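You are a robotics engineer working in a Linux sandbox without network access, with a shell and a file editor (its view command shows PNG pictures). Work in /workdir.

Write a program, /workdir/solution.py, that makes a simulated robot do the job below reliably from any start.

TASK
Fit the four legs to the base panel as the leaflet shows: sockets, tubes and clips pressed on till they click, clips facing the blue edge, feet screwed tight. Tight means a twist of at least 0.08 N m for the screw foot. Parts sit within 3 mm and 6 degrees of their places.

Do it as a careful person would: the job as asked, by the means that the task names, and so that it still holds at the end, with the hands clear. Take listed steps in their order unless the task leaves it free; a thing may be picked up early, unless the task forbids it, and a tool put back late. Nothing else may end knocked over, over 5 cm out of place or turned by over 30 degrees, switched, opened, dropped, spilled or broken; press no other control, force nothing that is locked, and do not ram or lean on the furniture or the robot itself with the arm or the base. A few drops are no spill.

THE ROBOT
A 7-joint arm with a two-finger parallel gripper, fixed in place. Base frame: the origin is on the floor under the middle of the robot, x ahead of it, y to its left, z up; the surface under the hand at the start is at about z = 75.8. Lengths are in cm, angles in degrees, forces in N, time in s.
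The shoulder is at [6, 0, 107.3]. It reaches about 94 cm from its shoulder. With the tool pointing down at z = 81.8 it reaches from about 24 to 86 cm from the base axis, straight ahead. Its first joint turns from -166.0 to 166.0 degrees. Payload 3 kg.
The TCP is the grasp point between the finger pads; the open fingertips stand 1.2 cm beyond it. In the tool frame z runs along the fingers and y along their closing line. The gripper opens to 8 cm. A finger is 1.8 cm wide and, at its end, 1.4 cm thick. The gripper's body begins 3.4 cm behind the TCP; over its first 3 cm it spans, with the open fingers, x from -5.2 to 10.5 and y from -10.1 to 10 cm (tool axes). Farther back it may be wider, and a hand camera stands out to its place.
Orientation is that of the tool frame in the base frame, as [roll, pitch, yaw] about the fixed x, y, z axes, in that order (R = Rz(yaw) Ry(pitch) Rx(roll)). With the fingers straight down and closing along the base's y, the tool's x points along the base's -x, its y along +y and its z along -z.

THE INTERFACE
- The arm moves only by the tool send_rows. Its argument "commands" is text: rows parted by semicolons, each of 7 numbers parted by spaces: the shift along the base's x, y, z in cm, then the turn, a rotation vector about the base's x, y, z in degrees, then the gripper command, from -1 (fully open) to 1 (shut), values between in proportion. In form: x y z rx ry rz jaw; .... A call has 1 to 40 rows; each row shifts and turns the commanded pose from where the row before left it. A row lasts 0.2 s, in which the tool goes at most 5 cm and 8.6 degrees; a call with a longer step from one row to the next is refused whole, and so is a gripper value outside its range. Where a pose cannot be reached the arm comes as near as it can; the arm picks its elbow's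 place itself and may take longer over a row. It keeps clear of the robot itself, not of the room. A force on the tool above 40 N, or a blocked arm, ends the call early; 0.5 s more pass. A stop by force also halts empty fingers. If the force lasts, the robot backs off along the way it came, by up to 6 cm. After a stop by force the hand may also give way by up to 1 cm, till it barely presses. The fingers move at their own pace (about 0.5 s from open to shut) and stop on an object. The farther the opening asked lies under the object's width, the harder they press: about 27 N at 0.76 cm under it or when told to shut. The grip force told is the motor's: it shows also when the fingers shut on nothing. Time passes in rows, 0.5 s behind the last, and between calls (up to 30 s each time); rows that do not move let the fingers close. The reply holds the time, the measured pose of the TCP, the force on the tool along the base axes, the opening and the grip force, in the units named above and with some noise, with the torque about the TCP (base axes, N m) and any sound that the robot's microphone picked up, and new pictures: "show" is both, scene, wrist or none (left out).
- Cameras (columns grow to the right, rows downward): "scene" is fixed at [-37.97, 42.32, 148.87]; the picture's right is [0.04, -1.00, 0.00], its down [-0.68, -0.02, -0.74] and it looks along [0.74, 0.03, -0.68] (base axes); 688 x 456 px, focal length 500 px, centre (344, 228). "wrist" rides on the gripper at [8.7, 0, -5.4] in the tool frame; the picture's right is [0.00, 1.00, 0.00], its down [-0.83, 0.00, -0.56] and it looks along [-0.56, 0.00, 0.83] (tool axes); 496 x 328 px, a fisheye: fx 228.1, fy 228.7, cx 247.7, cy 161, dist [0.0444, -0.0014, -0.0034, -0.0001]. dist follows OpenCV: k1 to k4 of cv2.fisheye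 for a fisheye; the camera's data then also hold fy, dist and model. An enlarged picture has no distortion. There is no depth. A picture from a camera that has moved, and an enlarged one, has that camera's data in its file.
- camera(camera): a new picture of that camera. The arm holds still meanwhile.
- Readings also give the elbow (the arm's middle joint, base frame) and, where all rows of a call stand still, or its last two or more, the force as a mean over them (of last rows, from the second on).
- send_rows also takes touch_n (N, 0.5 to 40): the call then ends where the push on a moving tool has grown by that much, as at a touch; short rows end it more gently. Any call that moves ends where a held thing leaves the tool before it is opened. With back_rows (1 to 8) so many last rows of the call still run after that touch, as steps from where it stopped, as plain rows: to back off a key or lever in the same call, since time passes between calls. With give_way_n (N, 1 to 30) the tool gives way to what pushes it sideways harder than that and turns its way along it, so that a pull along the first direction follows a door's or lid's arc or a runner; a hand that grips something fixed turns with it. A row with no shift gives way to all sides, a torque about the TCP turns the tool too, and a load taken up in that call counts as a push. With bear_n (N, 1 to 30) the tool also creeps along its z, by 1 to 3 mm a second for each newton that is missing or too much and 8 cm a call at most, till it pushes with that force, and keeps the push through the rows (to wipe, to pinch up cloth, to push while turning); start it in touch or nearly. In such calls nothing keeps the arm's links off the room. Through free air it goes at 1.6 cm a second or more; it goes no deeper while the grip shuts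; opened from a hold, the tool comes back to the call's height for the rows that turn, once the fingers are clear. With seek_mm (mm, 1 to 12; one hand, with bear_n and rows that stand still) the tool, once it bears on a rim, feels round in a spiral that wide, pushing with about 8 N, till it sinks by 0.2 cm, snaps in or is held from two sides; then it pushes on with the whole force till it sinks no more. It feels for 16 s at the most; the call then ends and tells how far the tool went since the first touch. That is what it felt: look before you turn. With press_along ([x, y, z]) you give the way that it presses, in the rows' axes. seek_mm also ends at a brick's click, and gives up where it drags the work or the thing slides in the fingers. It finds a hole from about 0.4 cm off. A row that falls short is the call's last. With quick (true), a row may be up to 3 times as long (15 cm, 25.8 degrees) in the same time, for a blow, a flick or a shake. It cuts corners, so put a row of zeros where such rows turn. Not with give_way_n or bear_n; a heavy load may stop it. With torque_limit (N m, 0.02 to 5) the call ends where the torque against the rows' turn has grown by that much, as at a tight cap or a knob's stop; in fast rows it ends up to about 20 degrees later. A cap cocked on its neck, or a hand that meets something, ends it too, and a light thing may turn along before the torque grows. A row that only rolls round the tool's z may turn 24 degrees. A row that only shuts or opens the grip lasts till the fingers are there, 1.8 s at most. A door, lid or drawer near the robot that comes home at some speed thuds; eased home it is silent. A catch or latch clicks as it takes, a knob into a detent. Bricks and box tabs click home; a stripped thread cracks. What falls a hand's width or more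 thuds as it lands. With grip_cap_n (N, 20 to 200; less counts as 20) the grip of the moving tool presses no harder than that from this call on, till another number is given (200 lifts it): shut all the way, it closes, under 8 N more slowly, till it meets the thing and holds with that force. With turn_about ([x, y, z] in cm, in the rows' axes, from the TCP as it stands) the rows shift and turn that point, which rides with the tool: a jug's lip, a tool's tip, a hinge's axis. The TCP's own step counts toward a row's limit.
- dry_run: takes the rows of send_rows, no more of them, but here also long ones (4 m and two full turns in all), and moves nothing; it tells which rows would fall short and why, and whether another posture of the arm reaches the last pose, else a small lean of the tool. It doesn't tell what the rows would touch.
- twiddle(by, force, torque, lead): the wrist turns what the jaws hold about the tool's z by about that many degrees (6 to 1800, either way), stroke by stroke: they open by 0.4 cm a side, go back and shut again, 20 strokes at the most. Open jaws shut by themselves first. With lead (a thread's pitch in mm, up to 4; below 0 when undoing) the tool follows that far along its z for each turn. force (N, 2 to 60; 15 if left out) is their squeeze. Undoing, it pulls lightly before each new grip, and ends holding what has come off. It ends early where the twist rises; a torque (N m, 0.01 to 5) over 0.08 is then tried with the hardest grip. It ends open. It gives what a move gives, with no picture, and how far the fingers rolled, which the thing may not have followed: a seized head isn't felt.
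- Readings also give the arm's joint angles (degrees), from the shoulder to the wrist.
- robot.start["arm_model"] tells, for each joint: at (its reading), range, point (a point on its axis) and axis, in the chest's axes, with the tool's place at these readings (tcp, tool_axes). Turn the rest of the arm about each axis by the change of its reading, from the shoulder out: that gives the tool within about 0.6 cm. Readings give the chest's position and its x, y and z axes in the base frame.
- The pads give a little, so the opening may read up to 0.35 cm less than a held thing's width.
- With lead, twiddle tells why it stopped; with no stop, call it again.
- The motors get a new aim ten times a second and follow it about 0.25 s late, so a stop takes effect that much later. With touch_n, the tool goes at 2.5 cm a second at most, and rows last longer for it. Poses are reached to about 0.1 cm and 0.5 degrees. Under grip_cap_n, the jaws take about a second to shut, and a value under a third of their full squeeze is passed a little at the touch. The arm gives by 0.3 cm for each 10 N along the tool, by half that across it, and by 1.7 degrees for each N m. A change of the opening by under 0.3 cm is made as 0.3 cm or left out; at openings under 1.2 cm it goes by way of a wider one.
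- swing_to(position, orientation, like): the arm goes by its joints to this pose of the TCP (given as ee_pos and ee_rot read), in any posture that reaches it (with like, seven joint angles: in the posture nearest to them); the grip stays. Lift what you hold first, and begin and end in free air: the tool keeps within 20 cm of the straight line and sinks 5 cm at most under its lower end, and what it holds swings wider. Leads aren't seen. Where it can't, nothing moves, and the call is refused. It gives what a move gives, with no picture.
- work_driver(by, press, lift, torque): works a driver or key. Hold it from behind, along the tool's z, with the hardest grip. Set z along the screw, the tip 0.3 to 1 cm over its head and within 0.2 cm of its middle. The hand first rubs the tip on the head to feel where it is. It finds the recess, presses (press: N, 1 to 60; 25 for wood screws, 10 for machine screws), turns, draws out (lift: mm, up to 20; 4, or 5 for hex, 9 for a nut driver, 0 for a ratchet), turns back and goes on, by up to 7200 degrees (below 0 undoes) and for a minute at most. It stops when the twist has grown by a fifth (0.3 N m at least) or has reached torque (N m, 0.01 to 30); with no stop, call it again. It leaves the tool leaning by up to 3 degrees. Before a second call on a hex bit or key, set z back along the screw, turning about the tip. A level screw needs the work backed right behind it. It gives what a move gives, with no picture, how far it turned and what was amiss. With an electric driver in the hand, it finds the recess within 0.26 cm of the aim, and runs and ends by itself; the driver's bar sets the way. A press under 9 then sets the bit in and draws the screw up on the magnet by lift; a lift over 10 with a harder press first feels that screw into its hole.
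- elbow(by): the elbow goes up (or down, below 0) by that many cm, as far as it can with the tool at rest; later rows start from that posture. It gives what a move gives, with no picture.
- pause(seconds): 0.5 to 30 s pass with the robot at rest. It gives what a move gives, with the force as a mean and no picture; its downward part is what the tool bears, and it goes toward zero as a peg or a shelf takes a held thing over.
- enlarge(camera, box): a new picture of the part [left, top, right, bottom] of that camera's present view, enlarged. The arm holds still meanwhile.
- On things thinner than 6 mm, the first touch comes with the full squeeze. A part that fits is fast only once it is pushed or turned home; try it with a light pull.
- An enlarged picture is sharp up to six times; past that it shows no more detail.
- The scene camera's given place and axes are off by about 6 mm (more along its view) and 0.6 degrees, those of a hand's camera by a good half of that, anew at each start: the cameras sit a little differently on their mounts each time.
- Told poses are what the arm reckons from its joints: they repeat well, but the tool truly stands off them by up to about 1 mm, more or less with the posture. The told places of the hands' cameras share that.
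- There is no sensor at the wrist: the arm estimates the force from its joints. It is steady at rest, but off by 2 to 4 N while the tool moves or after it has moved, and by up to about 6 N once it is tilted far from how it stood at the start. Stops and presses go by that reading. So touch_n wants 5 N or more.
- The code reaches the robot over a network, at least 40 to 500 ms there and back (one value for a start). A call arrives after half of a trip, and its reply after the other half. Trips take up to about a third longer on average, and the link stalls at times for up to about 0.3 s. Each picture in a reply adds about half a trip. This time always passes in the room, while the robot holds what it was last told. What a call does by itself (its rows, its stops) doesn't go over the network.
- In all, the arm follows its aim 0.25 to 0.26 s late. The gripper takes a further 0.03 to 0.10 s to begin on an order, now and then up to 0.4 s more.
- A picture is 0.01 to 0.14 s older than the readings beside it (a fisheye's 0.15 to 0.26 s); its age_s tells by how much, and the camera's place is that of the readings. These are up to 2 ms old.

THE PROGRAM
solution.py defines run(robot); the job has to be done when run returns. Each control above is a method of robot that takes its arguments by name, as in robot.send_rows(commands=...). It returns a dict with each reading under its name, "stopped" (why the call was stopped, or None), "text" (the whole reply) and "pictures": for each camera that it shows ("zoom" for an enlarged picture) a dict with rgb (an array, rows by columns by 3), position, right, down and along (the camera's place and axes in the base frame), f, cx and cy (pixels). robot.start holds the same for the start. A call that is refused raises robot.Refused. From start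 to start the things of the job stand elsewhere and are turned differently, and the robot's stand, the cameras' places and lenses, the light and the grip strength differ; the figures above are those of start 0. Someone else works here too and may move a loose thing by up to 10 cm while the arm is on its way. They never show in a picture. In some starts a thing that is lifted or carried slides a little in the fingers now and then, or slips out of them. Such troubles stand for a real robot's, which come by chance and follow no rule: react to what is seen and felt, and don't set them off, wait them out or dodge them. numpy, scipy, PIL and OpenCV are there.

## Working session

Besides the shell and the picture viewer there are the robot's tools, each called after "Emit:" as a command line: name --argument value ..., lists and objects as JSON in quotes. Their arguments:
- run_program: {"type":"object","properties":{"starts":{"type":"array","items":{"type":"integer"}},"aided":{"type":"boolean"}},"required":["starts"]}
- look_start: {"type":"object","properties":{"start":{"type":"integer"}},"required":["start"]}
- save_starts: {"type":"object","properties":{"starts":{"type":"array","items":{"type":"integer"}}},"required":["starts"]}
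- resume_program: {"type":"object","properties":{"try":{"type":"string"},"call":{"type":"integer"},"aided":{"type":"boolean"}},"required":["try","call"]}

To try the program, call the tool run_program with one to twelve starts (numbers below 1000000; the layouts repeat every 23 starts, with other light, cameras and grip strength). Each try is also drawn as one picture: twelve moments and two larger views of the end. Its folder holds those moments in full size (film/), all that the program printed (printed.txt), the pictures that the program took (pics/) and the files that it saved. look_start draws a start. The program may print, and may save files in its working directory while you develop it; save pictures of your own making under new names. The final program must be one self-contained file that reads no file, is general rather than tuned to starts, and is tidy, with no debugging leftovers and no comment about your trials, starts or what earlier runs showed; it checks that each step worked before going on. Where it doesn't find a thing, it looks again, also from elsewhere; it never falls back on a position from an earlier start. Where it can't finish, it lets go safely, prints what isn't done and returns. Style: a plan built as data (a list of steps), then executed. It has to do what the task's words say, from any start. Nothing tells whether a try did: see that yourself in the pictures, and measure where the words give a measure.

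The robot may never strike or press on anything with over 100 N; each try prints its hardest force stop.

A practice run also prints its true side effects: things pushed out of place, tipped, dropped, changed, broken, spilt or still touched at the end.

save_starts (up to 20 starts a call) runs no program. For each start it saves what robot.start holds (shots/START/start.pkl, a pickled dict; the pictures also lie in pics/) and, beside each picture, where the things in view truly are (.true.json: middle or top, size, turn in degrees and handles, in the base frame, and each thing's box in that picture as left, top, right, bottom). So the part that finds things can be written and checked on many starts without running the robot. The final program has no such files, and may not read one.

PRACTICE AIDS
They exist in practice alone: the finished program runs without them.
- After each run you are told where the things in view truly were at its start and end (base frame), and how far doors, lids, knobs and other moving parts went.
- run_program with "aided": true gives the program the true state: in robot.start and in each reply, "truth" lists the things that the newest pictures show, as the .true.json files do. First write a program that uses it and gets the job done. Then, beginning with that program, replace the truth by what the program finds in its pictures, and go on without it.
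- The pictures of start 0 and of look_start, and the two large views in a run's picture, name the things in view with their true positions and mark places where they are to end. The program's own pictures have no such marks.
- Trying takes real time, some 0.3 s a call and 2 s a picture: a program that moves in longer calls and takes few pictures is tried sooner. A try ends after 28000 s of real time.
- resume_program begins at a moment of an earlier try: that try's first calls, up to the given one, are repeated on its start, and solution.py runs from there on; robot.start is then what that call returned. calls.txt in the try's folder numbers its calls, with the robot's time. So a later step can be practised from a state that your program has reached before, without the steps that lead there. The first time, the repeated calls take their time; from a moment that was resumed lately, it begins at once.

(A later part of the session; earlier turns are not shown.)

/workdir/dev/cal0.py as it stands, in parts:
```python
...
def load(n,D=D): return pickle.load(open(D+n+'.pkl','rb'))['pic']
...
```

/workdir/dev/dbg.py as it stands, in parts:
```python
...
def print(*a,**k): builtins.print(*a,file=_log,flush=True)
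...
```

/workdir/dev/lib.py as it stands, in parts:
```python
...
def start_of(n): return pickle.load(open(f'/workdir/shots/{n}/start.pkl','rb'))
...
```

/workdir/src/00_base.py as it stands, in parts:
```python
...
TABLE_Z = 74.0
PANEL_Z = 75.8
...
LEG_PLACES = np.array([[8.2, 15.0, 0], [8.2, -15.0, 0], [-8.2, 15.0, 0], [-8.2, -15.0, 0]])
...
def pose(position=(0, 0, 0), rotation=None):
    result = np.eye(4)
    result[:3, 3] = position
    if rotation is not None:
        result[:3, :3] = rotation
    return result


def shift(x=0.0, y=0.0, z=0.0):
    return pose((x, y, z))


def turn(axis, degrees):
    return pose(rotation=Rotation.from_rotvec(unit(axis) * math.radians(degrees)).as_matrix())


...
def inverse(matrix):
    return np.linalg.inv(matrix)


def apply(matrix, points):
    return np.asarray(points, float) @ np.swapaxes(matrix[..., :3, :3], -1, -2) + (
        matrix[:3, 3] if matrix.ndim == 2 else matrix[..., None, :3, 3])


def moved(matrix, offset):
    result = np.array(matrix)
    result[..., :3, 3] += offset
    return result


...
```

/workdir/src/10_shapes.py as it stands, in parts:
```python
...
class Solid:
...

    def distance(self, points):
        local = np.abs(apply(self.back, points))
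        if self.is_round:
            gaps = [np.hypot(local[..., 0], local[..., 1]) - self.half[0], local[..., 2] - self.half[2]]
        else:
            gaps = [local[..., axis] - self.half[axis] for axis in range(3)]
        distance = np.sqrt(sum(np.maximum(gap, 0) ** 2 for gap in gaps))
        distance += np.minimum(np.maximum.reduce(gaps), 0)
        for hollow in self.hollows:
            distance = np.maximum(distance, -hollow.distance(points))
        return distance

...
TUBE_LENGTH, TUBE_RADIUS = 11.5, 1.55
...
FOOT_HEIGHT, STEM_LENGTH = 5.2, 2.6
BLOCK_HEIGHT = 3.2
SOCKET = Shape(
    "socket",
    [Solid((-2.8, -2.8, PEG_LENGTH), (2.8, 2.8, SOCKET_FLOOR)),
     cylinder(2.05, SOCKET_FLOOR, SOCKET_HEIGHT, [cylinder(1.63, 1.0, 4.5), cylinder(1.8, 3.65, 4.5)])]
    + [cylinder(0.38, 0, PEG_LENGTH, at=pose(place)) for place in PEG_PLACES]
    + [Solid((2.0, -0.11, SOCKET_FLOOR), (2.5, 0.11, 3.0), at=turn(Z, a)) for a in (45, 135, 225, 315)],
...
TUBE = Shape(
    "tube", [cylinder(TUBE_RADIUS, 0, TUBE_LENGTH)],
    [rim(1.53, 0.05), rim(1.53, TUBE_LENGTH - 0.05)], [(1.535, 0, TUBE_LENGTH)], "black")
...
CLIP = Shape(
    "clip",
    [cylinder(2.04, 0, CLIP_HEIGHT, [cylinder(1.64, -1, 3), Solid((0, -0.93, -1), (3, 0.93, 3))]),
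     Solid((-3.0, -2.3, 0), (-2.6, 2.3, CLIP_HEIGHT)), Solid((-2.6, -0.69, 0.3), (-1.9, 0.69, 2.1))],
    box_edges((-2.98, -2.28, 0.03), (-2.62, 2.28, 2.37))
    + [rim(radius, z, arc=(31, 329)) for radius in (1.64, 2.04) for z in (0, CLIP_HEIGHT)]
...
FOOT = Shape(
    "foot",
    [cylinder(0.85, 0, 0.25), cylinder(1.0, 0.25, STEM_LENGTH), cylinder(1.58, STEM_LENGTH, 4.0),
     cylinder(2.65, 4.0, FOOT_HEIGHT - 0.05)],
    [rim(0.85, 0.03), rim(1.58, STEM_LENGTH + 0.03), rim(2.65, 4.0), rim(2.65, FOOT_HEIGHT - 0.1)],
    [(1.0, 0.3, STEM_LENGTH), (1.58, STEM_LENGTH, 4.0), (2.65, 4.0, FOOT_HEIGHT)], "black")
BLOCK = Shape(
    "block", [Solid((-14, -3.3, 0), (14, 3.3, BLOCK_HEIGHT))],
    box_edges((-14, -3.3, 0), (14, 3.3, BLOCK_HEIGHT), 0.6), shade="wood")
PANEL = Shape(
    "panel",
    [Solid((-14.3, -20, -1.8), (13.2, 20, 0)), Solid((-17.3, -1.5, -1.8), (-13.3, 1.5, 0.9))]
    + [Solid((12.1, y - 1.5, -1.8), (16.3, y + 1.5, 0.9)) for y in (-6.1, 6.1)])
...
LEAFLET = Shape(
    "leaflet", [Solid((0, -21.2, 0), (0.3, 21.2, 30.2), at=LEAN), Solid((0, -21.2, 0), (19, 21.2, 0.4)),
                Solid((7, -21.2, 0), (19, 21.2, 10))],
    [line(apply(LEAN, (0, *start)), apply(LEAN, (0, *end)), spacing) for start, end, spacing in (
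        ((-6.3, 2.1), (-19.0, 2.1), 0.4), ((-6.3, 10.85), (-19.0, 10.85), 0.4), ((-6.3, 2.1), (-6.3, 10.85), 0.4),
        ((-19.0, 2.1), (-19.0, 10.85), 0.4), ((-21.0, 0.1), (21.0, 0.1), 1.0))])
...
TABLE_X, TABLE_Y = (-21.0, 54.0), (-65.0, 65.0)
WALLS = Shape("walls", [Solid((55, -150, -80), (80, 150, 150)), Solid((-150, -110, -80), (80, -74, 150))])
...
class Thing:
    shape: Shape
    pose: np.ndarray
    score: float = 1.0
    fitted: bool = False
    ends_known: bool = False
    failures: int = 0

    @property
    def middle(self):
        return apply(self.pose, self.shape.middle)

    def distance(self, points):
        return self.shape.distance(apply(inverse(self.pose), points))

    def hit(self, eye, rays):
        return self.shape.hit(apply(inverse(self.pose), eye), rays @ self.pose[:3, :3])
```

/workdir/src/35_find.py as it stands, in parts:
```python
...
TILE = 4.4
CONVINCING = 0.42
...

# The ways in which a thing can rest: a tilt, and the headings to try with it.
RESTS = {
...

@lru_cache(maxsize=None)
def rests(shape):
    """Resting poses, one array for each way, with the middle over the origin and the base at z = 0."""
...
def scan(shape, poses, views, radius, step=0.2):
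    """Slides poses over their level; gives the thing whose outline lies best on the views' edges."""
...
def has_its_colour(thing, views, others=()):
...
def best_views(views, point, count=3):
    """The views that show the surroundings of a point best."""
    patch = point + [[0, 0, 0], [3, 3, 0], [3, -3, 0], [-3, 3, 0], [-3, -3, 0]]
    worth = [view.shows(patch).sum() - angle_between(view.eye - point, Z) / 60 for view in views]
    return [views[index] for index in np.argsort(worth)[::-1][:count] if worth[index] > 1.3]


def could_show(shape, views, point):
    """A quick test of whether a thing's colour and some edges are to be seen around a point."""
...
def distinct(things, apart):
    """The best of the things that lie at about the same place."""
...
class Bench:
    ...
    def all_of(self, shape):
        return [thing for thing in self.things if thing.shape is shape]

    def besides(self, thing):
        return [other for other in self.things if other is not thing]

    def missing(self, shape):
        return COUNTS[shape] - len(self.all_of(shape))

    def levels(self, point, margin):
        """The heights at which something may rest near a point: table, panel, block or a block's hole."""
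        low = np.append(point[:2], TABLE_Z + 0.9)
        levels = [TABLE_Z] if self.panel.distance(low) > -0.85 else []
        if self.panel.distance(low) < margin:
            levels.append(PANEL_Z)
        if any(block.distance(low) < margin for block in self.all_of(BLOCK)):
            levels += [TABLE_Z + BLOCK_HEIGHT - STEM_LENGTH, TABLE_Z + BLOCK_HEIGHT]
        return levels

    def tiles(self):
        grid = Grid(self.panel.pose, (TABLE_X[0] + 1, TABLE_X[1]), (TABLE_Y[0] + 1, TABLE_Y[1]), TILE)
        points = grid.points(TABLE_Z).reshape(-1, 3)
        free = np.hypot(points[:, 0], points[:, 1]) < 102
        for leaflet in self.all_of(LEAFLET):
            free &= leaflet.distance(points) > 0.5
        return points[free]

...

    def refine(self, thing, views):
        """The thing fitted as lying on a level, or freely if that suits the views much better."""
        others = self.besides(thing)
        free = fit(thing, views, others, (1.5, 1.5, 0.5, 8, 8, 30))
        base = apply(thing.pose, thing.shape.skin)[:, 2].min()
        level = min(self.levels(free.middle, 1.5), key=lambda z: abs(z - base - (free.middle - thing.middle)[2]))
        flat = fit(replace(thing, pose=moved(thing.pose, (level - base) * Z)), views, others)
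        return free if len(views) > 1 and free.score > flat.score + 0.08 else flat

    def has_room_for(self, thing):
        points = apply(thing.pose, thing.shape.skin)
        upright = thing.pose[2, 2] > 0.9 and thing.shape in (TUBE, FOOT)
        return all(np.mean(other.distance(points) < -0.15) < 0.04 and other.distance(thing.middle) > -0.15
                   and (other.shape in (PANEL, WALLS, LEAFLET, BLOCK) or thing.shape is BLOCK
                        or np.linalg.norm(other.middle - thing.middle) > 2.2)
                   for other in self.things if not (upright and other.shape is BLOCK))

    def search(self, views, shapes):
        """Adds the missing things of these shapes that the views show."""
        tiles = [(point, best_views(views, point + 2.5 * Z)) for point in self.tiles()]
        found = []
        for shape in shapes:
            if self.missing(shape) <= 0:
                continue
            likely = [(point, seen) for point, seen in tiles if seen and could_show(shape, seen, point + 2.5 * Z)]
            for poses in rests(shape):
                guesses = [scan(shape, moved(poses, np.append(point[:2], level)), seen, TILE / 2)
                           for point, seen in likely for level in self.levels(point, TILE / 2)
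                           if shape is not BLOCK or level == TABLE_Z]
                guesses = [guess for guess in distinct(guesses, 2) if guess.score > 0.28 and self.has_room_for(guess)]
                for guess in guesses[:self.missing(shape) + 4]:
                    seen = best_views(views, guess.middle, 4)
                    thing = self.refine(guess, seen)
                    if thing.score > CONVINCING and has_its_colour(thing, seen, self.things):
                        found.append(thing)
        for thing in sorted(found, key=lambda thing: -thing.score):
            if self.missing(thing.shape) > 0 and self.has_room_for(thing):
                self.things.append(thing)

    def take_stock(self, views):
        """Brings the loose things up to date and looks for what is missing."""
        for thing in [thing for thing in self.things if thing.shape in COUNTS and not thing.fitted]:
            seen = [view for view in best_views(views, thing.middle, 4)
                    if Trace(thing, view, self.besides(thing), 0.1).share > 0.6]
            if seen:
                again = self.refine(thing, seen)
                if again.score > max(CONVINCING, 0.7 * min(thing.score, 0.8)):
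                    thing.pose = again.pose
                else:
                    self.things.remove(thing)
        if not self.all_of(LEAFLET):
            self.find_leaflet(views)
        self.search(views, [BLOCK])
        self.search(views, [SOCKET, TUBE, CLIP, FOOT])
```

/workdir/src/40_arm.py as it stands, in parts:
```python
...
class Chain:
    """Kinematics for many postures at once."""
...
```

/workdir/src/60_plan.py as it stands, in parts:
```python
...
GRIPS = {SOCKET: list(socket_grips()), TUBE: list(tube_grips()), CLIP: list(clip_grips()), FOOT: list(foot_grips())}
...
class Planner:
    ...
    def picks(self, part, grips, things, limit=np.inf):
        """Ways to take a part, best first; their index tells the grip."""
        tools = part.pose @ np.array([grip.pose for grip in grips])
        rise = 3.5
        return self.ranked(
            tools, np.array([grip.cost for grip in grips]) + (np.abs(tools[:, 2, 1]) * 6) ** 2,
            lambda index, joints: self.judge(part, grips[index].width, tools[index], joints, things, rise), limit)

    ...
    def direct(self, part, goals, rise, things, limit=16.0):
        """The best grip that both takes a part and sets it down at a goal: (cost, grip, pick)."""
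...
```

```bash
cd /workdir; cat dev/lib.py dev/dbg.py dev/e6.py dev/e7.py dev/t_find.py dev/t_plan.py dev/truth.py; cat dev/last; ls runs; nproc; free -g
```

```text
import glob, pickle, json, sys, time, os
exec(''.join(open(f).read()+'\n\n' for f in sorted(glob.glob('/workdir/src/*.py'))))
np.set_printoptions(precision=2, suppress=True, linewidth=200)
exec(open('/workdir/dev/truth.py').read())
def start_of(n): return pickle.load(open(f'/workdir/shots/{n}/start.pkl','rb'))
def truth_of(n):
    out=[]
    for c in ('scene','wrist'):
        d=json.load(open(f'/workdir/shots/{n}/pics/000_{c}.true.json'))
        for t in (d if isinstance(d,list) else d.get('things',d)):
            if not any(o['name']==t['name'] and np.linalg.norm(np.subtract(o['centre'],t['centre']))<0.5 for o in out): out.append(t)
    return out
def load_view(f,mount=None):
    d=pickle.load(open(f,'rb')); t=d['told']
    v=View(dict(rgb=d['rgb'],position=t[:3,3],right=t[:3,0],down=t[:3,1],along=t[:3,2],f=d['f'],cx=d['c'][0]+0.3,cy=d['c'][1]+0.3),d['mount'] if mount is None else mount,d['tool'],d['opening'])
    v.point=d['point']; v.name=f; return v
def survey_of(n,run='011'):
    d=f'/workdir/runs/{run}_start{n}'; cal=pickle.load(open(d+'/cal.pkl','rb'))
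    return cal,[load_view(f,cal['mount']) for f in sorted(glob.glob(d+'/v*.pkl'))]
def draw(view,things,others=(),k=1,gamma=0.7,mask=True,crop=None):
    im=(255*(view.rgb/255.)**gamma).astype(np.uint8); im=cv2.resize(im,None,fx=k,fy=k,interpolation=cv2.INTER_CUBIC)
    if mask:
        cs,_=cv2.findContours(view.in_the_open,cv2.RETR_LIST,cv2.CHAIN_APPROX_NONE); cv2.drawContours(im,[(c*k).astype(int) for c in cs],-1,(0,120,255),1)
    for t in things:
        tr=Trace(t,view,[o for o in others if o is not t],0.15)
        if len(tr.points):
            for p,s,c in zip((view.project(tr.points)+.5)*k-.5,tr.support(),tr.contour):
                cv2.circle(im,tuple(int(x) for x in np.round(p*8)),10,((0,255,0) if c else (0,255,255)) if s>0.4 else ((255,0,0) if c else (255,0,255)),-1,cv2.LINE_AA,3)
    if crop is not None:
        c=view.project(crop[0])*k; h=int(crop[1]*view.focal/view.depth(crop[0])*k); im=cv2.getRectSubPix(im,(2*h,2*h),(float(c[0]),float(c[1])))
    return im
def sheet(ims,cols,size,out='/tmp/m.png',labels=None):
    o=[]
    for i,a in enumerate(ims):
        s=size/max(a.shape[:2]); a=cv2.resize(a,None,fx=s,fy=s,interpolation=cv2.INTER_AREA if s<1 else cv2.INTER_LINEAR)
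        b=np.zeros((size,size,3),np.uint8); a=a[:size,:size]; b[:a.shape[0],:a.shape[1]]=a
        if labels: cv2.putText(b,str(labels[i]),(4,14),0,0.45,(255,255,0),1,cv2.LINE_AA)
        o.append(b)
    while len(o)%cols: o.append(o[0]*0)
    cv2.imwrite(out,np.vstack([np.hstack(o[i:i+cols]) for i in range(0,len(o),cols)])[...,::-1])
# ---- development aids
import pickle, time, builtins
np.set_printoptions(precision=2, suppress=True, linewidth=200)
_log=open('log.txt','w')
def print(*a,**k): builtins.print(*a,file=_log,flush=True)
_call=Arm.call
def _c(self,name,**a):
    r=_call(self,name,**a)
    extra=[t.split('; the commanded')[0] for t in r['text'].split('\n') if not t.startswith(('clock','ee_','force:','ft_','gripper_w','grip_f','joint a','elbow','chest','joints allow','mean f','stops so'))]
    self.ncall=getattr(self,'ncall',0)+1
    print('   ',self.ncall,name[:5],r['clock'],r['ee_pos'],r['ee_rot'],'F',self.force.round(1).tolist(),'w',r['gripper_width'],('dq %.1f'%np.abs(self.joints-a['like']).max()) if 'like' in a else '',{k:v for k,v in a.items() if k not in('commands','like','position','orientation')} or '','|'.join(extra))
    return r
Arm.call=_c
_pic=Arm.picture
def _p(self,point,radius):
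    v=_pic(self,point,radius); self.ncall=getattr(self,'ncall',0)+1; v.n=self.ncall
    pickle.dump(dict(rgb=v.rgb,told=v.told,f=v.focal,c=v.centre,tool=v.tool,opening=v.opening,mount=self.mount,point=point),open('v%03d.pkl'%v.n,'wb'))
    print('   ',self.ncall,'picture',np.round(point,1),radius)
    return v
Arm.picture=_p
def calib(arm,robot):
    panel,sc=guess_panel(View(robot.start['pictures']['scene']))
    keep=Thing(Shape('zone',[Solid((20,-28,-2),(55,32,32)),Solid((-21,-65,-2),(30,65,12))]),panel)
    things=[keep,Thing(WALLS,panel)]
    b=bearing(panel[:3,0]); views=[]
    for u,v,h,slant,roll in((-3,0,34,0,180),(0,0,32,20,90),(0,0,32,20,270),(-3,0,34,20,0)):
        p=apply(panel,[u,v,0])
        views.append(arm.look(p,22,eyes_over(p,h,(slant,),slant,[b+roll+k for k in(0,30,-30,180)] ),things,b+roll))
        if len(views)==1: panel,n=match_holes(views[0],panel)
    arm.mount,panel,res,used=calibrate(views,panel); print('cal',arm.mount[:3,3],res,used,panel[:3,3],bearing(panel[:3,0]))
    return panel
def tr(robot,name,near):
    r=robot.camera(camera='wrist'); l=[t for t in r['truth'] if name in t['name']]
    l.sort(key=lambda t:np.linalg.norm(np.array(t['centre'])-near)); print('  TRUTH',[(t['centre'],t['yaw'],t['tilt']) for t in l[:1]],'want',np.round(near,2))
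def run(robot):
    arm=Arm(robot); pl=Planner(arm.chain)
    things=[t for t in map(from_truth,robot.start['truth']) if t]
    panel=calib(arm,robot)
    things+=[Thing(PANEL,panel),Thing(WALLS,panel),Thing(Shape('zone',[Solid((24,-28,-2),(55,32,32))]),panel)]
    leg=2
    for shape,z,yaws,rise in ((SOCKET,-1.1,range(0,360,90),2.5),(TUBE,0.4,range(0,360,15),4),(CLIP,2.8,(0,),10.5),(FOOT,9.3,range(0,360,30),4)):
        goals=np.array([panel@pose(LEG_PLACES[leg]+z*Z)@turn(Z,a) for a in yaws])
        opts=[(pl.direct(p,goals,rise,[t for t in things if t is not p]),p) for p in things if p.shape is shape]
        (cost,grip,pick,place),p=min([o for o in opts if o[0]],key=lambda o:o[0][0])
        others=[t for t in things if t is not p]
        print('==',shape.name,p.middle,grip.kind,cost)
        arm.open_to(pick.opening)
        pre=pick.tool@shift(z=-APPROACH)
        arm.travel(arm.chain.follow(pick.joints,[pick.tool@shift(z=-3),pre])[-1],things)
        arm.settle_at(pre); arm.picture(p.middle,8 if shape is TUBE else 5)
        arm.glide(pick.tool,pace=1.0,touch_n=10); arm.settle_at(pick.tool)
        arm.open_to(0); arm.load=Thing(shape,inverse(grip.pose))
        arm.glide(moved(arm.pose,3.5*Z),pace=1.0)
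        above=moved(place.tool,rise*Z)
        arm.travel(arm.chain.follow(place.joints,[moved(place.tool,rise/2*Z),above])[-1],others)
        arm.settle_at(above); mid=apply(moved(goals[place.index],rise*Z),shape.middle)
        arm.picture(mid-(4*Z if shape is TUBE else 0),7); tr(robot,shape.name,mid)
        arm.glide(moved(place.tool,-0.3*Z),pace=0.4,touch_n=6); print('  touch at',arm.pose[2,3]-place.tool[2,3])
        arm.rest(3)
        if shape is not FOOT:
            for k in range(16):
                n=len(arm.sounds); arm.rows([[0,0,-0.2,0,0,0],[0]*6,[0]*6]); 
                if len(arm.sounds)>n or arm.force[2]>30: break
            print('  end at',arm.pose[2,3]-place.tool[2,3])
            arm.rows([[0,0,0.03*max(arm.force[2],0),0,0,0],[0]*6,[0]*6])
        mid=apply(goals[place.index],shape.middle)
        arm.picture(mid,7); tr(robot,shape.name,mid)
        if shape is FOOT:
            for k in range(3):
                r=arm.call('twiddle',by=720,force=15,torque=0.12,lead=2.5); tr(robot,shape.name,mid)
        arm.open_to(place.opening); arm.load=None
        arm.glide(arm.pose@shift(z=-APPROACH),pace=1.0)
        arm.picture(mid,7); tr(robot,shape.name,mid)
        p.pose=goals[place.index]; p.fitted=True
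def run(robot):
    arm=Arm(robot); t0=time.time()
    panel,sc=guess_panel(View(robot.start['pictures']['scene']))
    keep=Thing(Shape('zone',[Solid((20,-45,-2),(55,50,32)),Solid((-21,-65,-2),(35,65,11))]),panel)
    things=[keep,Thing(WALLS,panel)]
    b=bearing(panel[:3,0]); views=[]
    for u,v,h,rad,slant,roll in((-3,0,34,22,0,0),(-5,10,25,14,0,120),(-5,-10,25,14,0,240),(0,0,32,22,25,180)):
        p=apply(panel,[u,v,0])
        views.append(arm.look(p,rad,eyes_over(p,h,(0,12,25),slant),things,b+roll))
        if len(views)==1: panel,n=match_holes(views[0],panel); print('holes',n)
    arm.mount,panel,res,used=calibrate(views,panel); print('cal',arm.mount[:3,3],res,used,panel[:3,3],bearing(panel[:3,0]))
    for u,vs in((-10,(-46,-23,0,23,46)),(16,(44,22,0,-22,-44))):
        for v in vs:
            p=apply(panel,[u,v,0])
            try: views.append(arm.look(p,24,eyes_over(p,36),things))
            except Trouble as e: print('no look',u,v,e)
    arm.mount,panel,res,used=calibrate(views,panel); print('cal',arm.mount[:3,3],res,used,panel[:3,3],bearing(panel[:3,0]))
    pickle.dump(dict(panel=panel,mount=arm.mount,start=robot.start),open('cal.pkl','wb'))
    print(time.time()-t0)
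exec(open('/workdir/dev/lib.py').read())
for n in map(int,sys.argv[1:]):
    cal,views=survey_of(n); truth=[from_truth(t) for t in truth_of(n)]; t0=time.time()
    b=Bench(cal['panel']); b.take_stock(views); out=[]
    for t in b.things[2:]:
        d=min([np.linalg.norm(o.middle-t.middle) for o in truth if o.shape is t.shape] or [0])
        out.append('%s%.2f%s'%(t.shape.name[0],t.score,'' if d<0.4 or t.shape is BLOCK else '!%.1f'%d)+('' if abs(t.pose[2,2])>0.9999 or abs(t.pose[2,2])<0.01 else '^%.0f'%angle_between(t.pose[:3,2],Z)))
    print(n,[b.missing(s) for s in COUNTS],' '.join(out),'%.0fs'%(time.time()-t0),flush=True)
    pickle.dump([(t.shape.name,t.pose) for t in b.things],open(f'/workdir/dev/layout{n}.pkl','wb'))
exec(open('/workdir/dev/lib.py').read())
pg=pickle.load(open('/workdir/dev/panel_guess.pkl','rb'))
for n in map(int,sys.argv[1:]):
    st=start_of(n); ch=Chain(st); pl=Planner(ch); panel=pg[n]
    things=[from_truth(t) for t in truth_of(n)]; things=[t for t in things if t]
    things+=[Thing(PANEL,panel),Thing(WALLS,panel)]
    out=[]
    for shape,z,yaws,rise,legs in ((SOCKET,-1.1,range(0,360,90),2.5,(0,1,2,3)),(TUBE,0.4,range(0,360,15),4,(0,1,2,3)),(CLIP,2.8,(0,),10.5,(2,3)),(FOOT,9.3,range(0,360,30),4,(0,1,2,3))):
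        for leg in legs:
            goals=np.array([panel@pose(LEG_PLACES[leg]+z*Z)@turn(Z,a) for a in yaws])
            parts=[t for t in things if t.shape is shape and not t.fitted]
            if not parts: out.append(shape.name[0]+':missing'); things.append(Thing(shape,goals[0],fitted=True)); continue
            p=min(parts,key=lambda t:np.hypot(t.middle[0]-6,t.middle[1])); others=[t for t in things if t is not p]
            t0=time.time(); b=pl.direct(p,goals,rise,others)
            r=np.hypot(p.middle[0]-6,p.middle[1])
            if b: out.append('%s%.1f%s'%(shape.name[0],b[0],'' if shape in(SOCKET,FOOT) and b[1].kind[2]==0 else '(%g,%d,%d)'%b[1].kind[:3]))
            else:
                k=next(pl.picks(p,GRIPS[shape],others),None)
                out.append('%s[r%.0f %s]'%(shape.name[0].upper(),r,'stage %.1f'%k.cost if k else 'NOPICK'))
            if time.time()-t0>4: out[-1]+='/%ds'%(time.time()-t0)
            p.pose=goals[0]; p.fitted=True
    print(n,' '.join(out),flush=True)
def from_truth(t):
    c=np.array(t['centre'],float); n=t['name']
    if n=='leg socket': return Thing(SOCKET,pose(c)@turn(Z,t['yaw'])@shift(z=-1.95+0.05))
    if n=='kickboard clip': return Thing(CLIP,pose(c)@turn(Z,t['yaw']+90)@shift(0.38,0,-1.2))
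    if n=='leg tube':
        if t['tilt']<45: return Thing(TUBE,pose(c)@shift(z=-5.75))
        c[2]-=0.05
        return Thing(TUBE,frame(c,-heading(t['yaw']),Z)@shift(z=-5.75))
    if n=='screw foot':
        if t['tilt']<20: return Thing(FOOT,pose(c)@shift(z=-2.6))
        return Thing(FOOT,frame(c,heading(t['yaw']-90)*math.sin(math.radians(67))+Z*math.cos(math.radians(67)),Z)@shift(z=-2.6))
    if n=='drilled block': return Thing(BLOCK,pose(c)@turn(Z,t['yaw']+90)@shift(z=-1.6))
#!/bin/bash
ls -d /workdir/runs/*/ | sort | tail -${1:-1} | head -1
002_start0
003_start0
005_start0
006_start0
007_start0
008_start0
009_start1
010_start1
011_start0
011_start11
011_start13
011_start14
011_start16
011_start4
011_start5
011_start7
011_start8
011_start9
2
               total        used        free      shared  buff/cache   available
Mem:               3           0           3           0           0           3
Swap:              0           0           0
```

View /workdir/start0/pics/000_scene.png

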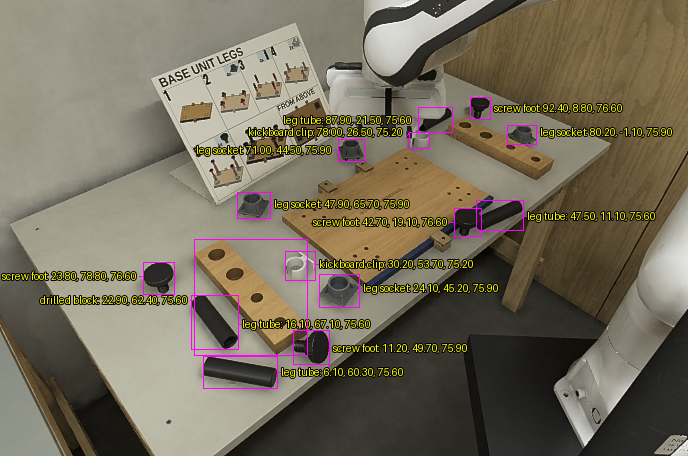

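```bash
cd /workdir; python - <<'E'
import re
f='src/35_find.py'; s=open(f).read()
old=s[s.index("# The ways in which a thing can rest"):s.index("@lru_cache(maxsize=None)\ndef sketch")]
new='''# The ways in which a thing can rest: a tilt, the headings to try with it, and how unusual it is.
RESTS = {
    SOCKET: [(turn(Y, 0), range(0, 90, 10), 0), (turn(Y, 180), range(0, 90, 10), 0.12),
             (turn(Y, 107), range(0, 360, 15), 0.1)],
    TUBE: [(turn(Y, 0), [0], 0.03), (turn(Y, 90), range(0, 180, 4), 0)],
    CLIP: [(turn(Y, 0), range(0, 360, 9), 0), (turn(Y, -90), range(0, 180, 10), 0.12),
           (turn(Y, 90), range(0, 180, 10), 0.12), (turn(Y, 5.5) @ turn(X, 90), range(0, 360, 12), 0.12)],
    FOOT: [(turn(Y, 0), [0], 0), (turn(Y, 180), [0], 0.05), (turn(Y, 67.5), range(0, 360, 10), 0)],
    BLOCK: [(turn(Y, 0), range(0, 180, 2), 0)]}


@lru_cache(maxsize=None)
def rests(shape):
    """For each way of resting, its poses with the middle over the origin and the base at z = 0."""
    ways = []
    for tilt, headings, oddness in RESTS[shape]:
        offset = -apply(tilt, shape.middle)
        offset[2] = -apply(tilt, shape.skin)[:, 2].min()
        ways.append((np.array([turn(Z, degrees) @ moved(tilt, offset) for degrees in headings]), oddness))
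    return ways


'''
s=s.replace(old,new)
old=s[s.index("    def levels(self"):s.index("    def tiles(self")]
new='''    def levels(self, shape, point, margin):
        """The heights at which a part may rest near a point: table, panel, block or a block's hole."""
        low = np.append(point[:2], TABLE_Z + 0.9)
        levels = [TABLE_Z] if self.panel.distance(low) > -0.85 else []
        if self.panel.distance(low) < margin:
            levels.append(PANEL_Z)
        if any(block.distance(low) < margin for block in self.all_of(BLOCK)) and shape is not BLOCK:
            levels.append(TABLE_Z + BLOCK_HEIGHT)
            if shape in (TUBE, FOOT):
                levels.append(TABLE_Z + BLOCK_HEIGHT - STEM_LENGTH)
        return levels

'''
s=s.replace(old,new)
old=s[s.index("    def refine(self"):s.index("    def take_stock")]
new='''    def refine(self, thing, views):
        """The thing fitted as lying on a level, or freely if that suits the views much better."""
        others = self.besides(thing)
        base = thing.base
        level = min(self.levels(thing.shape, thing.middle, 0.5), key=lambda z: abs(z - base))
        flat = fit(replace(thing, pose=moved(thing.pose, (level - base) * Z)), views, others)
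        free = fit(thing, views, others, (1.5, 1.5, 0.5, 8, 8, 30))
        plausible = len(views) > 1 and -0.3 < free.base - TABLE_Z and abs(free.base - base) < 1.0
        return free if plausible and free.score > flat.score + 0.1 else flat

    def has_room_for(self, thing):
        u, v, _ = apply(inverse(self.panel.pose), thing.middle)
        if not (TABLE_X[0] < u < TABLE_X[1] and TABLE_Y[0] + 1 < v < TABLE_Y[1] - 1):
            return False
        points = apply(thing.pose, thing.shape.skin)
        upright = thing.pose[2, 2] > 0.9 and thing.shape in (TUBE, FOOT)
        return all(np.mean(other.distance(points) < -0.15) < 0.04 and other.distance(thing.middle) > -0.15
                   and (other.shape in (PANEL, WALLS, LEAFLET, BLOCK) or thing.shape is BLOCK
                        or np.linalg.norm(other.middle - thing.middle) > 2.2)
                   for other in self.besides(thing) if not (upright and other.shape is BLOCK))

    def search(self, views, shapes):
        """Adds the missing things of these shapes that the views show."""
        tiles = [(point, best_views(views, point + 2.5 * Z)) for point in self.tiles()]
        found = []
        for shape in shapes:
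            if self.missing(shape) <= 0:
                continue
            likely = [(point, seen) for point, seen in tiles if seen and could_show(shape, seen, point + 2.5 * Z)]
            for poses, oddness in rests(shape):
                guesses = [scan(shape, moved(poses, np.append(point[:2], level)), seen, TILE / 2)
                           for point, seen in likely for level in self.levels(shape, point, TILE / 2)]
                guesses = [guess for guess in guesses if guess.score > 0.28 and self.has_room_for(guess) and any(
                    abs(level - guess.base) < 0.1 for level in self.levels(shape, guess.middle, 0.5))]
                for guess in distinct(guesses, 2)[:self.missing(shape) + 4]:
                    seen = best_views(views, guess.middle, 4)
                    thing = self.refine(guess, seen)
                    if thing.score - oddness > CONVINCING and has_its_colour(thing, seen, self.things):
                        found.append((thing.score - oddness, thing))
        for _, thing in sorted(found, key=lambda entry: -entry[0]):
            if self.missing(thing.shape) > 0 and self.has_room_for(thing):
                self.things.append(thing)

'''
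s=s.replace(old,new)
open(f,'w').write(s)
f='src/10_shapes.py'; s=open(f).read()
s=s.replace('''    def distance(self, points):
        return self.shape.distance(apply(inverse(self.pose), points))
''','''    @property
    def base(self):
        """The height of its lowest point."""
        return apply(self.pose, self.shape.skin)[:, 2].min()

    def distance(self, points):
        return self.shape.distance(apply(inverse(self.pose), points))
''')
open(f,'w').write(s)
E
export OMP_NUM_THREADS=1; (python dev/t_find.py 0 4 5 7 8 > /tmp/a.txt 2>&1 & python dev/t_find.py 9 11 13 14 16 > /tmp/b.txt 2>&1; wait); cat /tmp/a.txt /tmp/b.txt
```

```text
0 [0, 0, 0, 0, 0] l0.89 b0.79 b0.71 t0.83 f0.83 f0.82 t0.80 t0.77 c0.71 c0.70 f0.70^68 s0.65 t0.64 s0.60 s0.58 f0.55 s0.54 33s
4 [0, 0, 0, 0, 0] l0.91 b0.84 b0.78 t0.91 t0.89 f0.86 f0.86 f0.83 t0.79 c0.76 t0.75 c0.74 f0.72 s0.67 s0.67 s0.65 s0.63 31s
5 [0, 0, 0, 0, 0] l0.87 b0.81 b0.69 t0.85 t0.82 f0.80 t0.80 f0.77 f0.72 f0.70 c0.68 t0.67 c0.64 s0.61 s0.57 s0.56 s0.53 32s
7 [0, 0, 0, 0, 0] l0.89 b0.82 b0.74 t0.82 f0.79 f0.79 t0.76 c0.74 f0.72 c0.72 t0.69 t0.66 s0.63 s0.58 s0.58 f0.57 s0.49 32s
8 [0, 0, 0, 0, 0] l0.64 b0.81 b0.74 t0.88 f0.85 f0.84 f0.83 t0.79 t0.76 c0.74 t0.73 c0.72 s0.70 s0.62 s0.62 f0.62^8 s0.61 34s
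9 [0, 0, 0, 0, 0] l0.87 b0.67 b0.67 f0.86 t0.84 t0.83 c0.77 t0.74 t0.73 c0.71 f0.70^68 f0.69 s0.56 s0.55 f0.50 s0.47 s0.44 33s
11 [0, 0, 0, 0, 0] l0.88 b0.74 b0.73 t0.88 f0.87 f0.87 f0.87 t0.86 t0.84 f0.84 c0.75 c0.74 t0.73 s0.65 s0.62 s0.59 s0.54 32s
13 [0, 0, 0, 0, 0] l0.91 b0.84 b0.82 t0.93 t0.90 t0.89 f0.88 t0.88 f0.86 f0.86 c0.80 c0.78 s0.75 s0.74 s0.72 s0.72 f0.67 32s
14 [0, 0, 0, 0, 0] l0.92 b0.88 b0.87 t0.89 f0.88 f0.87 f0.86 t0.86 t0.84 f0.84 c0.83 t0.81 c0.77 s0.73 s0.71 s0.67 s0.63 33s
16 [0, 0, 0, 0, 0] l0.65 b0.77 b0.72 t0.92 f0.88 t0.88 f0.87 f0.86 t0.85 t0.85 f0.84 c0.76 c0.75 s0.67 s0.63 s0.61 s0.59 32s
```

```bash
cd /workdir; cat >> dev/lib.py <<'E'
SH={s.name:s for s in (SOCKET,TUBE,CLIP,FOOT,BLOCK,PANEL,WALLS,LEAFLET)}
def layout_of(n): return [Thing(SH[a],p,fitted=a in('panel','walls')) for a,p in pickle.load(open(f'/workdir/dev/layout{n}.pkl','rb'))]
def topmap(things,shoulder,k=5,extra=()):
    P=things[0].pose; im=np.full((95*k,134*k,3),200,np.uint8)
    px=lambda p:(lambda q:np.stack([(67-q[...,1])*k,(60-q[...,0])*k],-1))(apply(inverse(P),p))
    col=dict(socket=(90,90,90),tube=(0,0,0),clip=(255,255,255),foot=(0,0,120),block=(200,140,60),panel=(220,160,80),leaflet=(150,200,150))
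    cv2.rectangle(im,(2*k,6*k),(132*k,81*k),(0,0,0),1)
    for t in things:
        if t.shape is WALLS: continue
        for p in px(apply(t.pose,t.shape.skin)): cv2.circle(im,tuple(int(x) for x in p),1,col[t.shape.name],-1)
    for r in (80,85,90): cv2.circle(im,tuple(int(x) for x in px(shoulder)),r*k,(255,0,0),1)
    for pts,c in extra:
        for p in px(pts): cv2.circle(im,tuple(int(x) for x in p),1,c,-1)
    return im
E
cat > dev/t_plan.py <<'E'
exec(open('/workdir/dev/lib.py').read())
for n in map(int,sys.argv[1:]):
    st=start_of(n); ch=Chain(st); pl=Planner(ch); things=layout_of(n); panel=things[0].pose
    out=[]
    for shape,z,yaws,rise,legs in ((SOCKET,-1.1,range(0,360,90),2.5,(0,1,2,3)),(TUBE,0.4,range(0,360,15),4,(0,1,2,3)),(CLIP,2.8,(0,),10.5,(2,3)),(FOOT,9.3,range(0,360,30),4,(0,1,2,3))):
        for leg in legs:
            goals=np.array([panel@pose(LEG_PLACES[leg]+z*Z)@turn(Z,a) for a in yaws])
            parts=[t for t in things if t.shape is shape and not t.fitted]
            p=min(parts,key=lambda t:np.hypot(t.middle[0]-6,t.middle[1])); others=[t for t in things if t is not p]
            r=np.hypot(p.middle[0]-6,p.middle[1])
            for flip in ((0,1) if shape is TUBE and abs(p.pose[2,2])<.5 else (0,)):
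                if flip: p.pose=p.pose@shift(z=TUBE_LENGTH)@turn(Y,180)
                t0=time.time(); b=pl.direct(p,goals,rise,others)
                if b: o='%s%.1f%s'%(shape.name[0],b[0],'' if shape in(SOCKET,FOOT) and b[1].kind[2]==0 else '(%g,%d)'%(b[1].kind[0],b[1].kind[2]))
                else:
                    k=next(pl.picks(p,GRIPS[shape],others),None)
                    o='%s[r%.0f %s]'%(shape.name[0].upper(),r,'stage %.1f'%k.cost if k else 'NOPICK')
                if time.time()-t0>4: o+='~%ds'%(time.time()-t0)
                if flip: out[-1]+='/'+o
                else: out.append(o)
            p.pose=goals[0]; p.fitted=True
    print(n,' '.join(out),flush=True)
E
cat > dev/maps.py <<'E'
exec(open('/workdir/dev/lib.py').read())
ims=[]
for n in map(int,sys.argv[1:]):
    im=topmap(layout_of(n),Chain(start_of(n)).shoulder); cv2.putText(im,str(n),(15,55),0,0.8,(255,0,0),2); ims.append(im)
while len(ims)%3: ims.append(ims[0]*0)
cv2.imwrite('/tmp/m.png',np.vstack([np.hstack(ims[i:i+3]) for i in range(0,len(ims),3)])[...,::-1])
E
export OMP_NUM_THREADS=1; (python dev/t_plan.py 0 4 5 7 8 > /tmp/a.txt 2>&1 & python dev/t_plan.py 9 11 13 14 16 > /tmp/b.txt 2>&1; wait); cat /tmp/a.txt /tmp/b.txt; python dev/maps.py 0 4 5 7 9 11 13 14 16
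```

```text
0 s-0.1 s-0.1 s-0.1 s0.1 t2.7(7,90)/t1.8(9.2,78) t2.0(7,78)/t2.0(7,78) t2.3(9.2,90)/t2.2(9.2,90) t6.0(10.2,90)/T[r85 stage 6.4] C[r59 stage 1.7]~4s c5.5(1.8,45) f-0.2 f5.5(4.7,-35) f0.3(4.7,15) f2.5(4.7,25)
4 s-0.1 s-0.1 s0.0 s-0.0 T[r31 NOPICK]~5s/T[r31 NOPICK]~5s t1.8(7,90)/t1.4(9.2,90) t1.9(9.2,65)/T[r48 stage 2.3] t1.5(9.2,90)/t1.4(9.2,90) C[r66 stage 3.5] c7.9(1.8,45)~4s f0.7 f-0.3 f0.8(4.7,15) f-0.2
5 s-0.1 s-0.1 s-0.1 s1.8(3.25,-30) t1.8(9.2,78)/t1.8(9.2,78) t1.8(9.2,90)/t1.9(7,90) t5.5(5.5,90)/t2.1(5.5,78) T[r85 stage 4.4]/t2.2(10.2,65) C[r74 stage 4.0] c5.6(1.8,45) f-0.2 f-0.3 f-0.3 f-0.3
7 s-0.0 s-0.1 s-0.1 s0.6(3.25,15) T[r29 NOPICK]~4s/T[r29 NOPICK]~5s t2.0(5.5,78)/t1.7(8.2,90) T[r68 NOPICK]~4s/T[r68 stage 2.8] t2.2(9.2,90)/t2.1(7,90) c5.4(1.8,45) C[r79 stage 1.7] f1.4(4.7,15) f0.5 f-0.3 f0.5
8 s-0.1 s-0.1 s-0.1 s4.3(3.25,45) t2.5(5.5,78)/t1.8(9.2,90) t1.6(9.2,90)/t3.6(10.2,-55) t4.5(8.2,-78)/t9.7(4,78) t1.5(10.2,90)/t6.7(10.2,65) c4.9(1.8,45) C[r82 stage 2.1] f-0.2 f0.4 f-0.3 f2.6(4.7,-25)
9 s-0.1 s-0.1 s-0.1 s0.4(3.25,15) t2.7(7,90)/t3.2(4,78) t4.4(4,78)/t1.7(10.2,78) t1.9(8.2,-65)/t1.5(9.2,90) T[r86 NOPICK]/T[r86 NOPICK] c5.9(1.8,40) c5.9(1.8,45) f1.5(4.7,15) f5.2(4.7,-45) f-0.3 f0.3(4.7,15)
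11 s1.6 s-0.1 s-0.1 s0.1 t-0.2(9.2,55) t1.8(9.2,-65)/t1.6(9.2,90) t1.2(9.2,90)/t3.1(5.5,90) t1.3(9.2,90)/t4.3(5.5,90) C[r60 stage 1.8] C[r67 stage 3.7]~4s f-0.3 f-0.3 f-0.3 f-0.2
13 s-0.1 s-0.1 s-0.1 s-0.1 t1.8(9.2,90)/t2.9(9.2,90) T[r80 stage 3.2]/t4.1(5.5,90) T[r84 stage 5.8]/t4.9(10.2,90) T[r88 NOPICK]/T[r88 NOPICK] C[r69 stage 1.6]~4s c5.1(1.8,40) f-0.2 f-0.3 f-0.3 f-0.3
14 s0.4(3.25,15) s-0.1 s-0.1 s0.4(3.25,15) t2.8(5.5,78)/t1.5(9.2,90) t1.7(9.2,90)/t1.6(9.2,90) t2.3(7,90)/t1.5(9.2,90) T[r87 NOPICK]/T[r87 stage 8.1] C[r66 stage 5.6] C[r73 stage 4.1] f-0.3 f-0.2 f-0.3 f0.3(4.7,15)
16 s-0.1 s-0.1 s-0.1 s0.9(3.25,25) t1.7(9.2,90)/t1.8(9.2,90) T[r70 stage 3.2]~4s/t2.1(8.2,90) t1.6(9.2,78)/t1.5(9.2,78) t6.2(10.2,78)/T[r85 stage 7.4] C[r62 stage 1.9] c5.5(1.8,40) f-0.3 f-0.3 f-0.1 f-0.2
```

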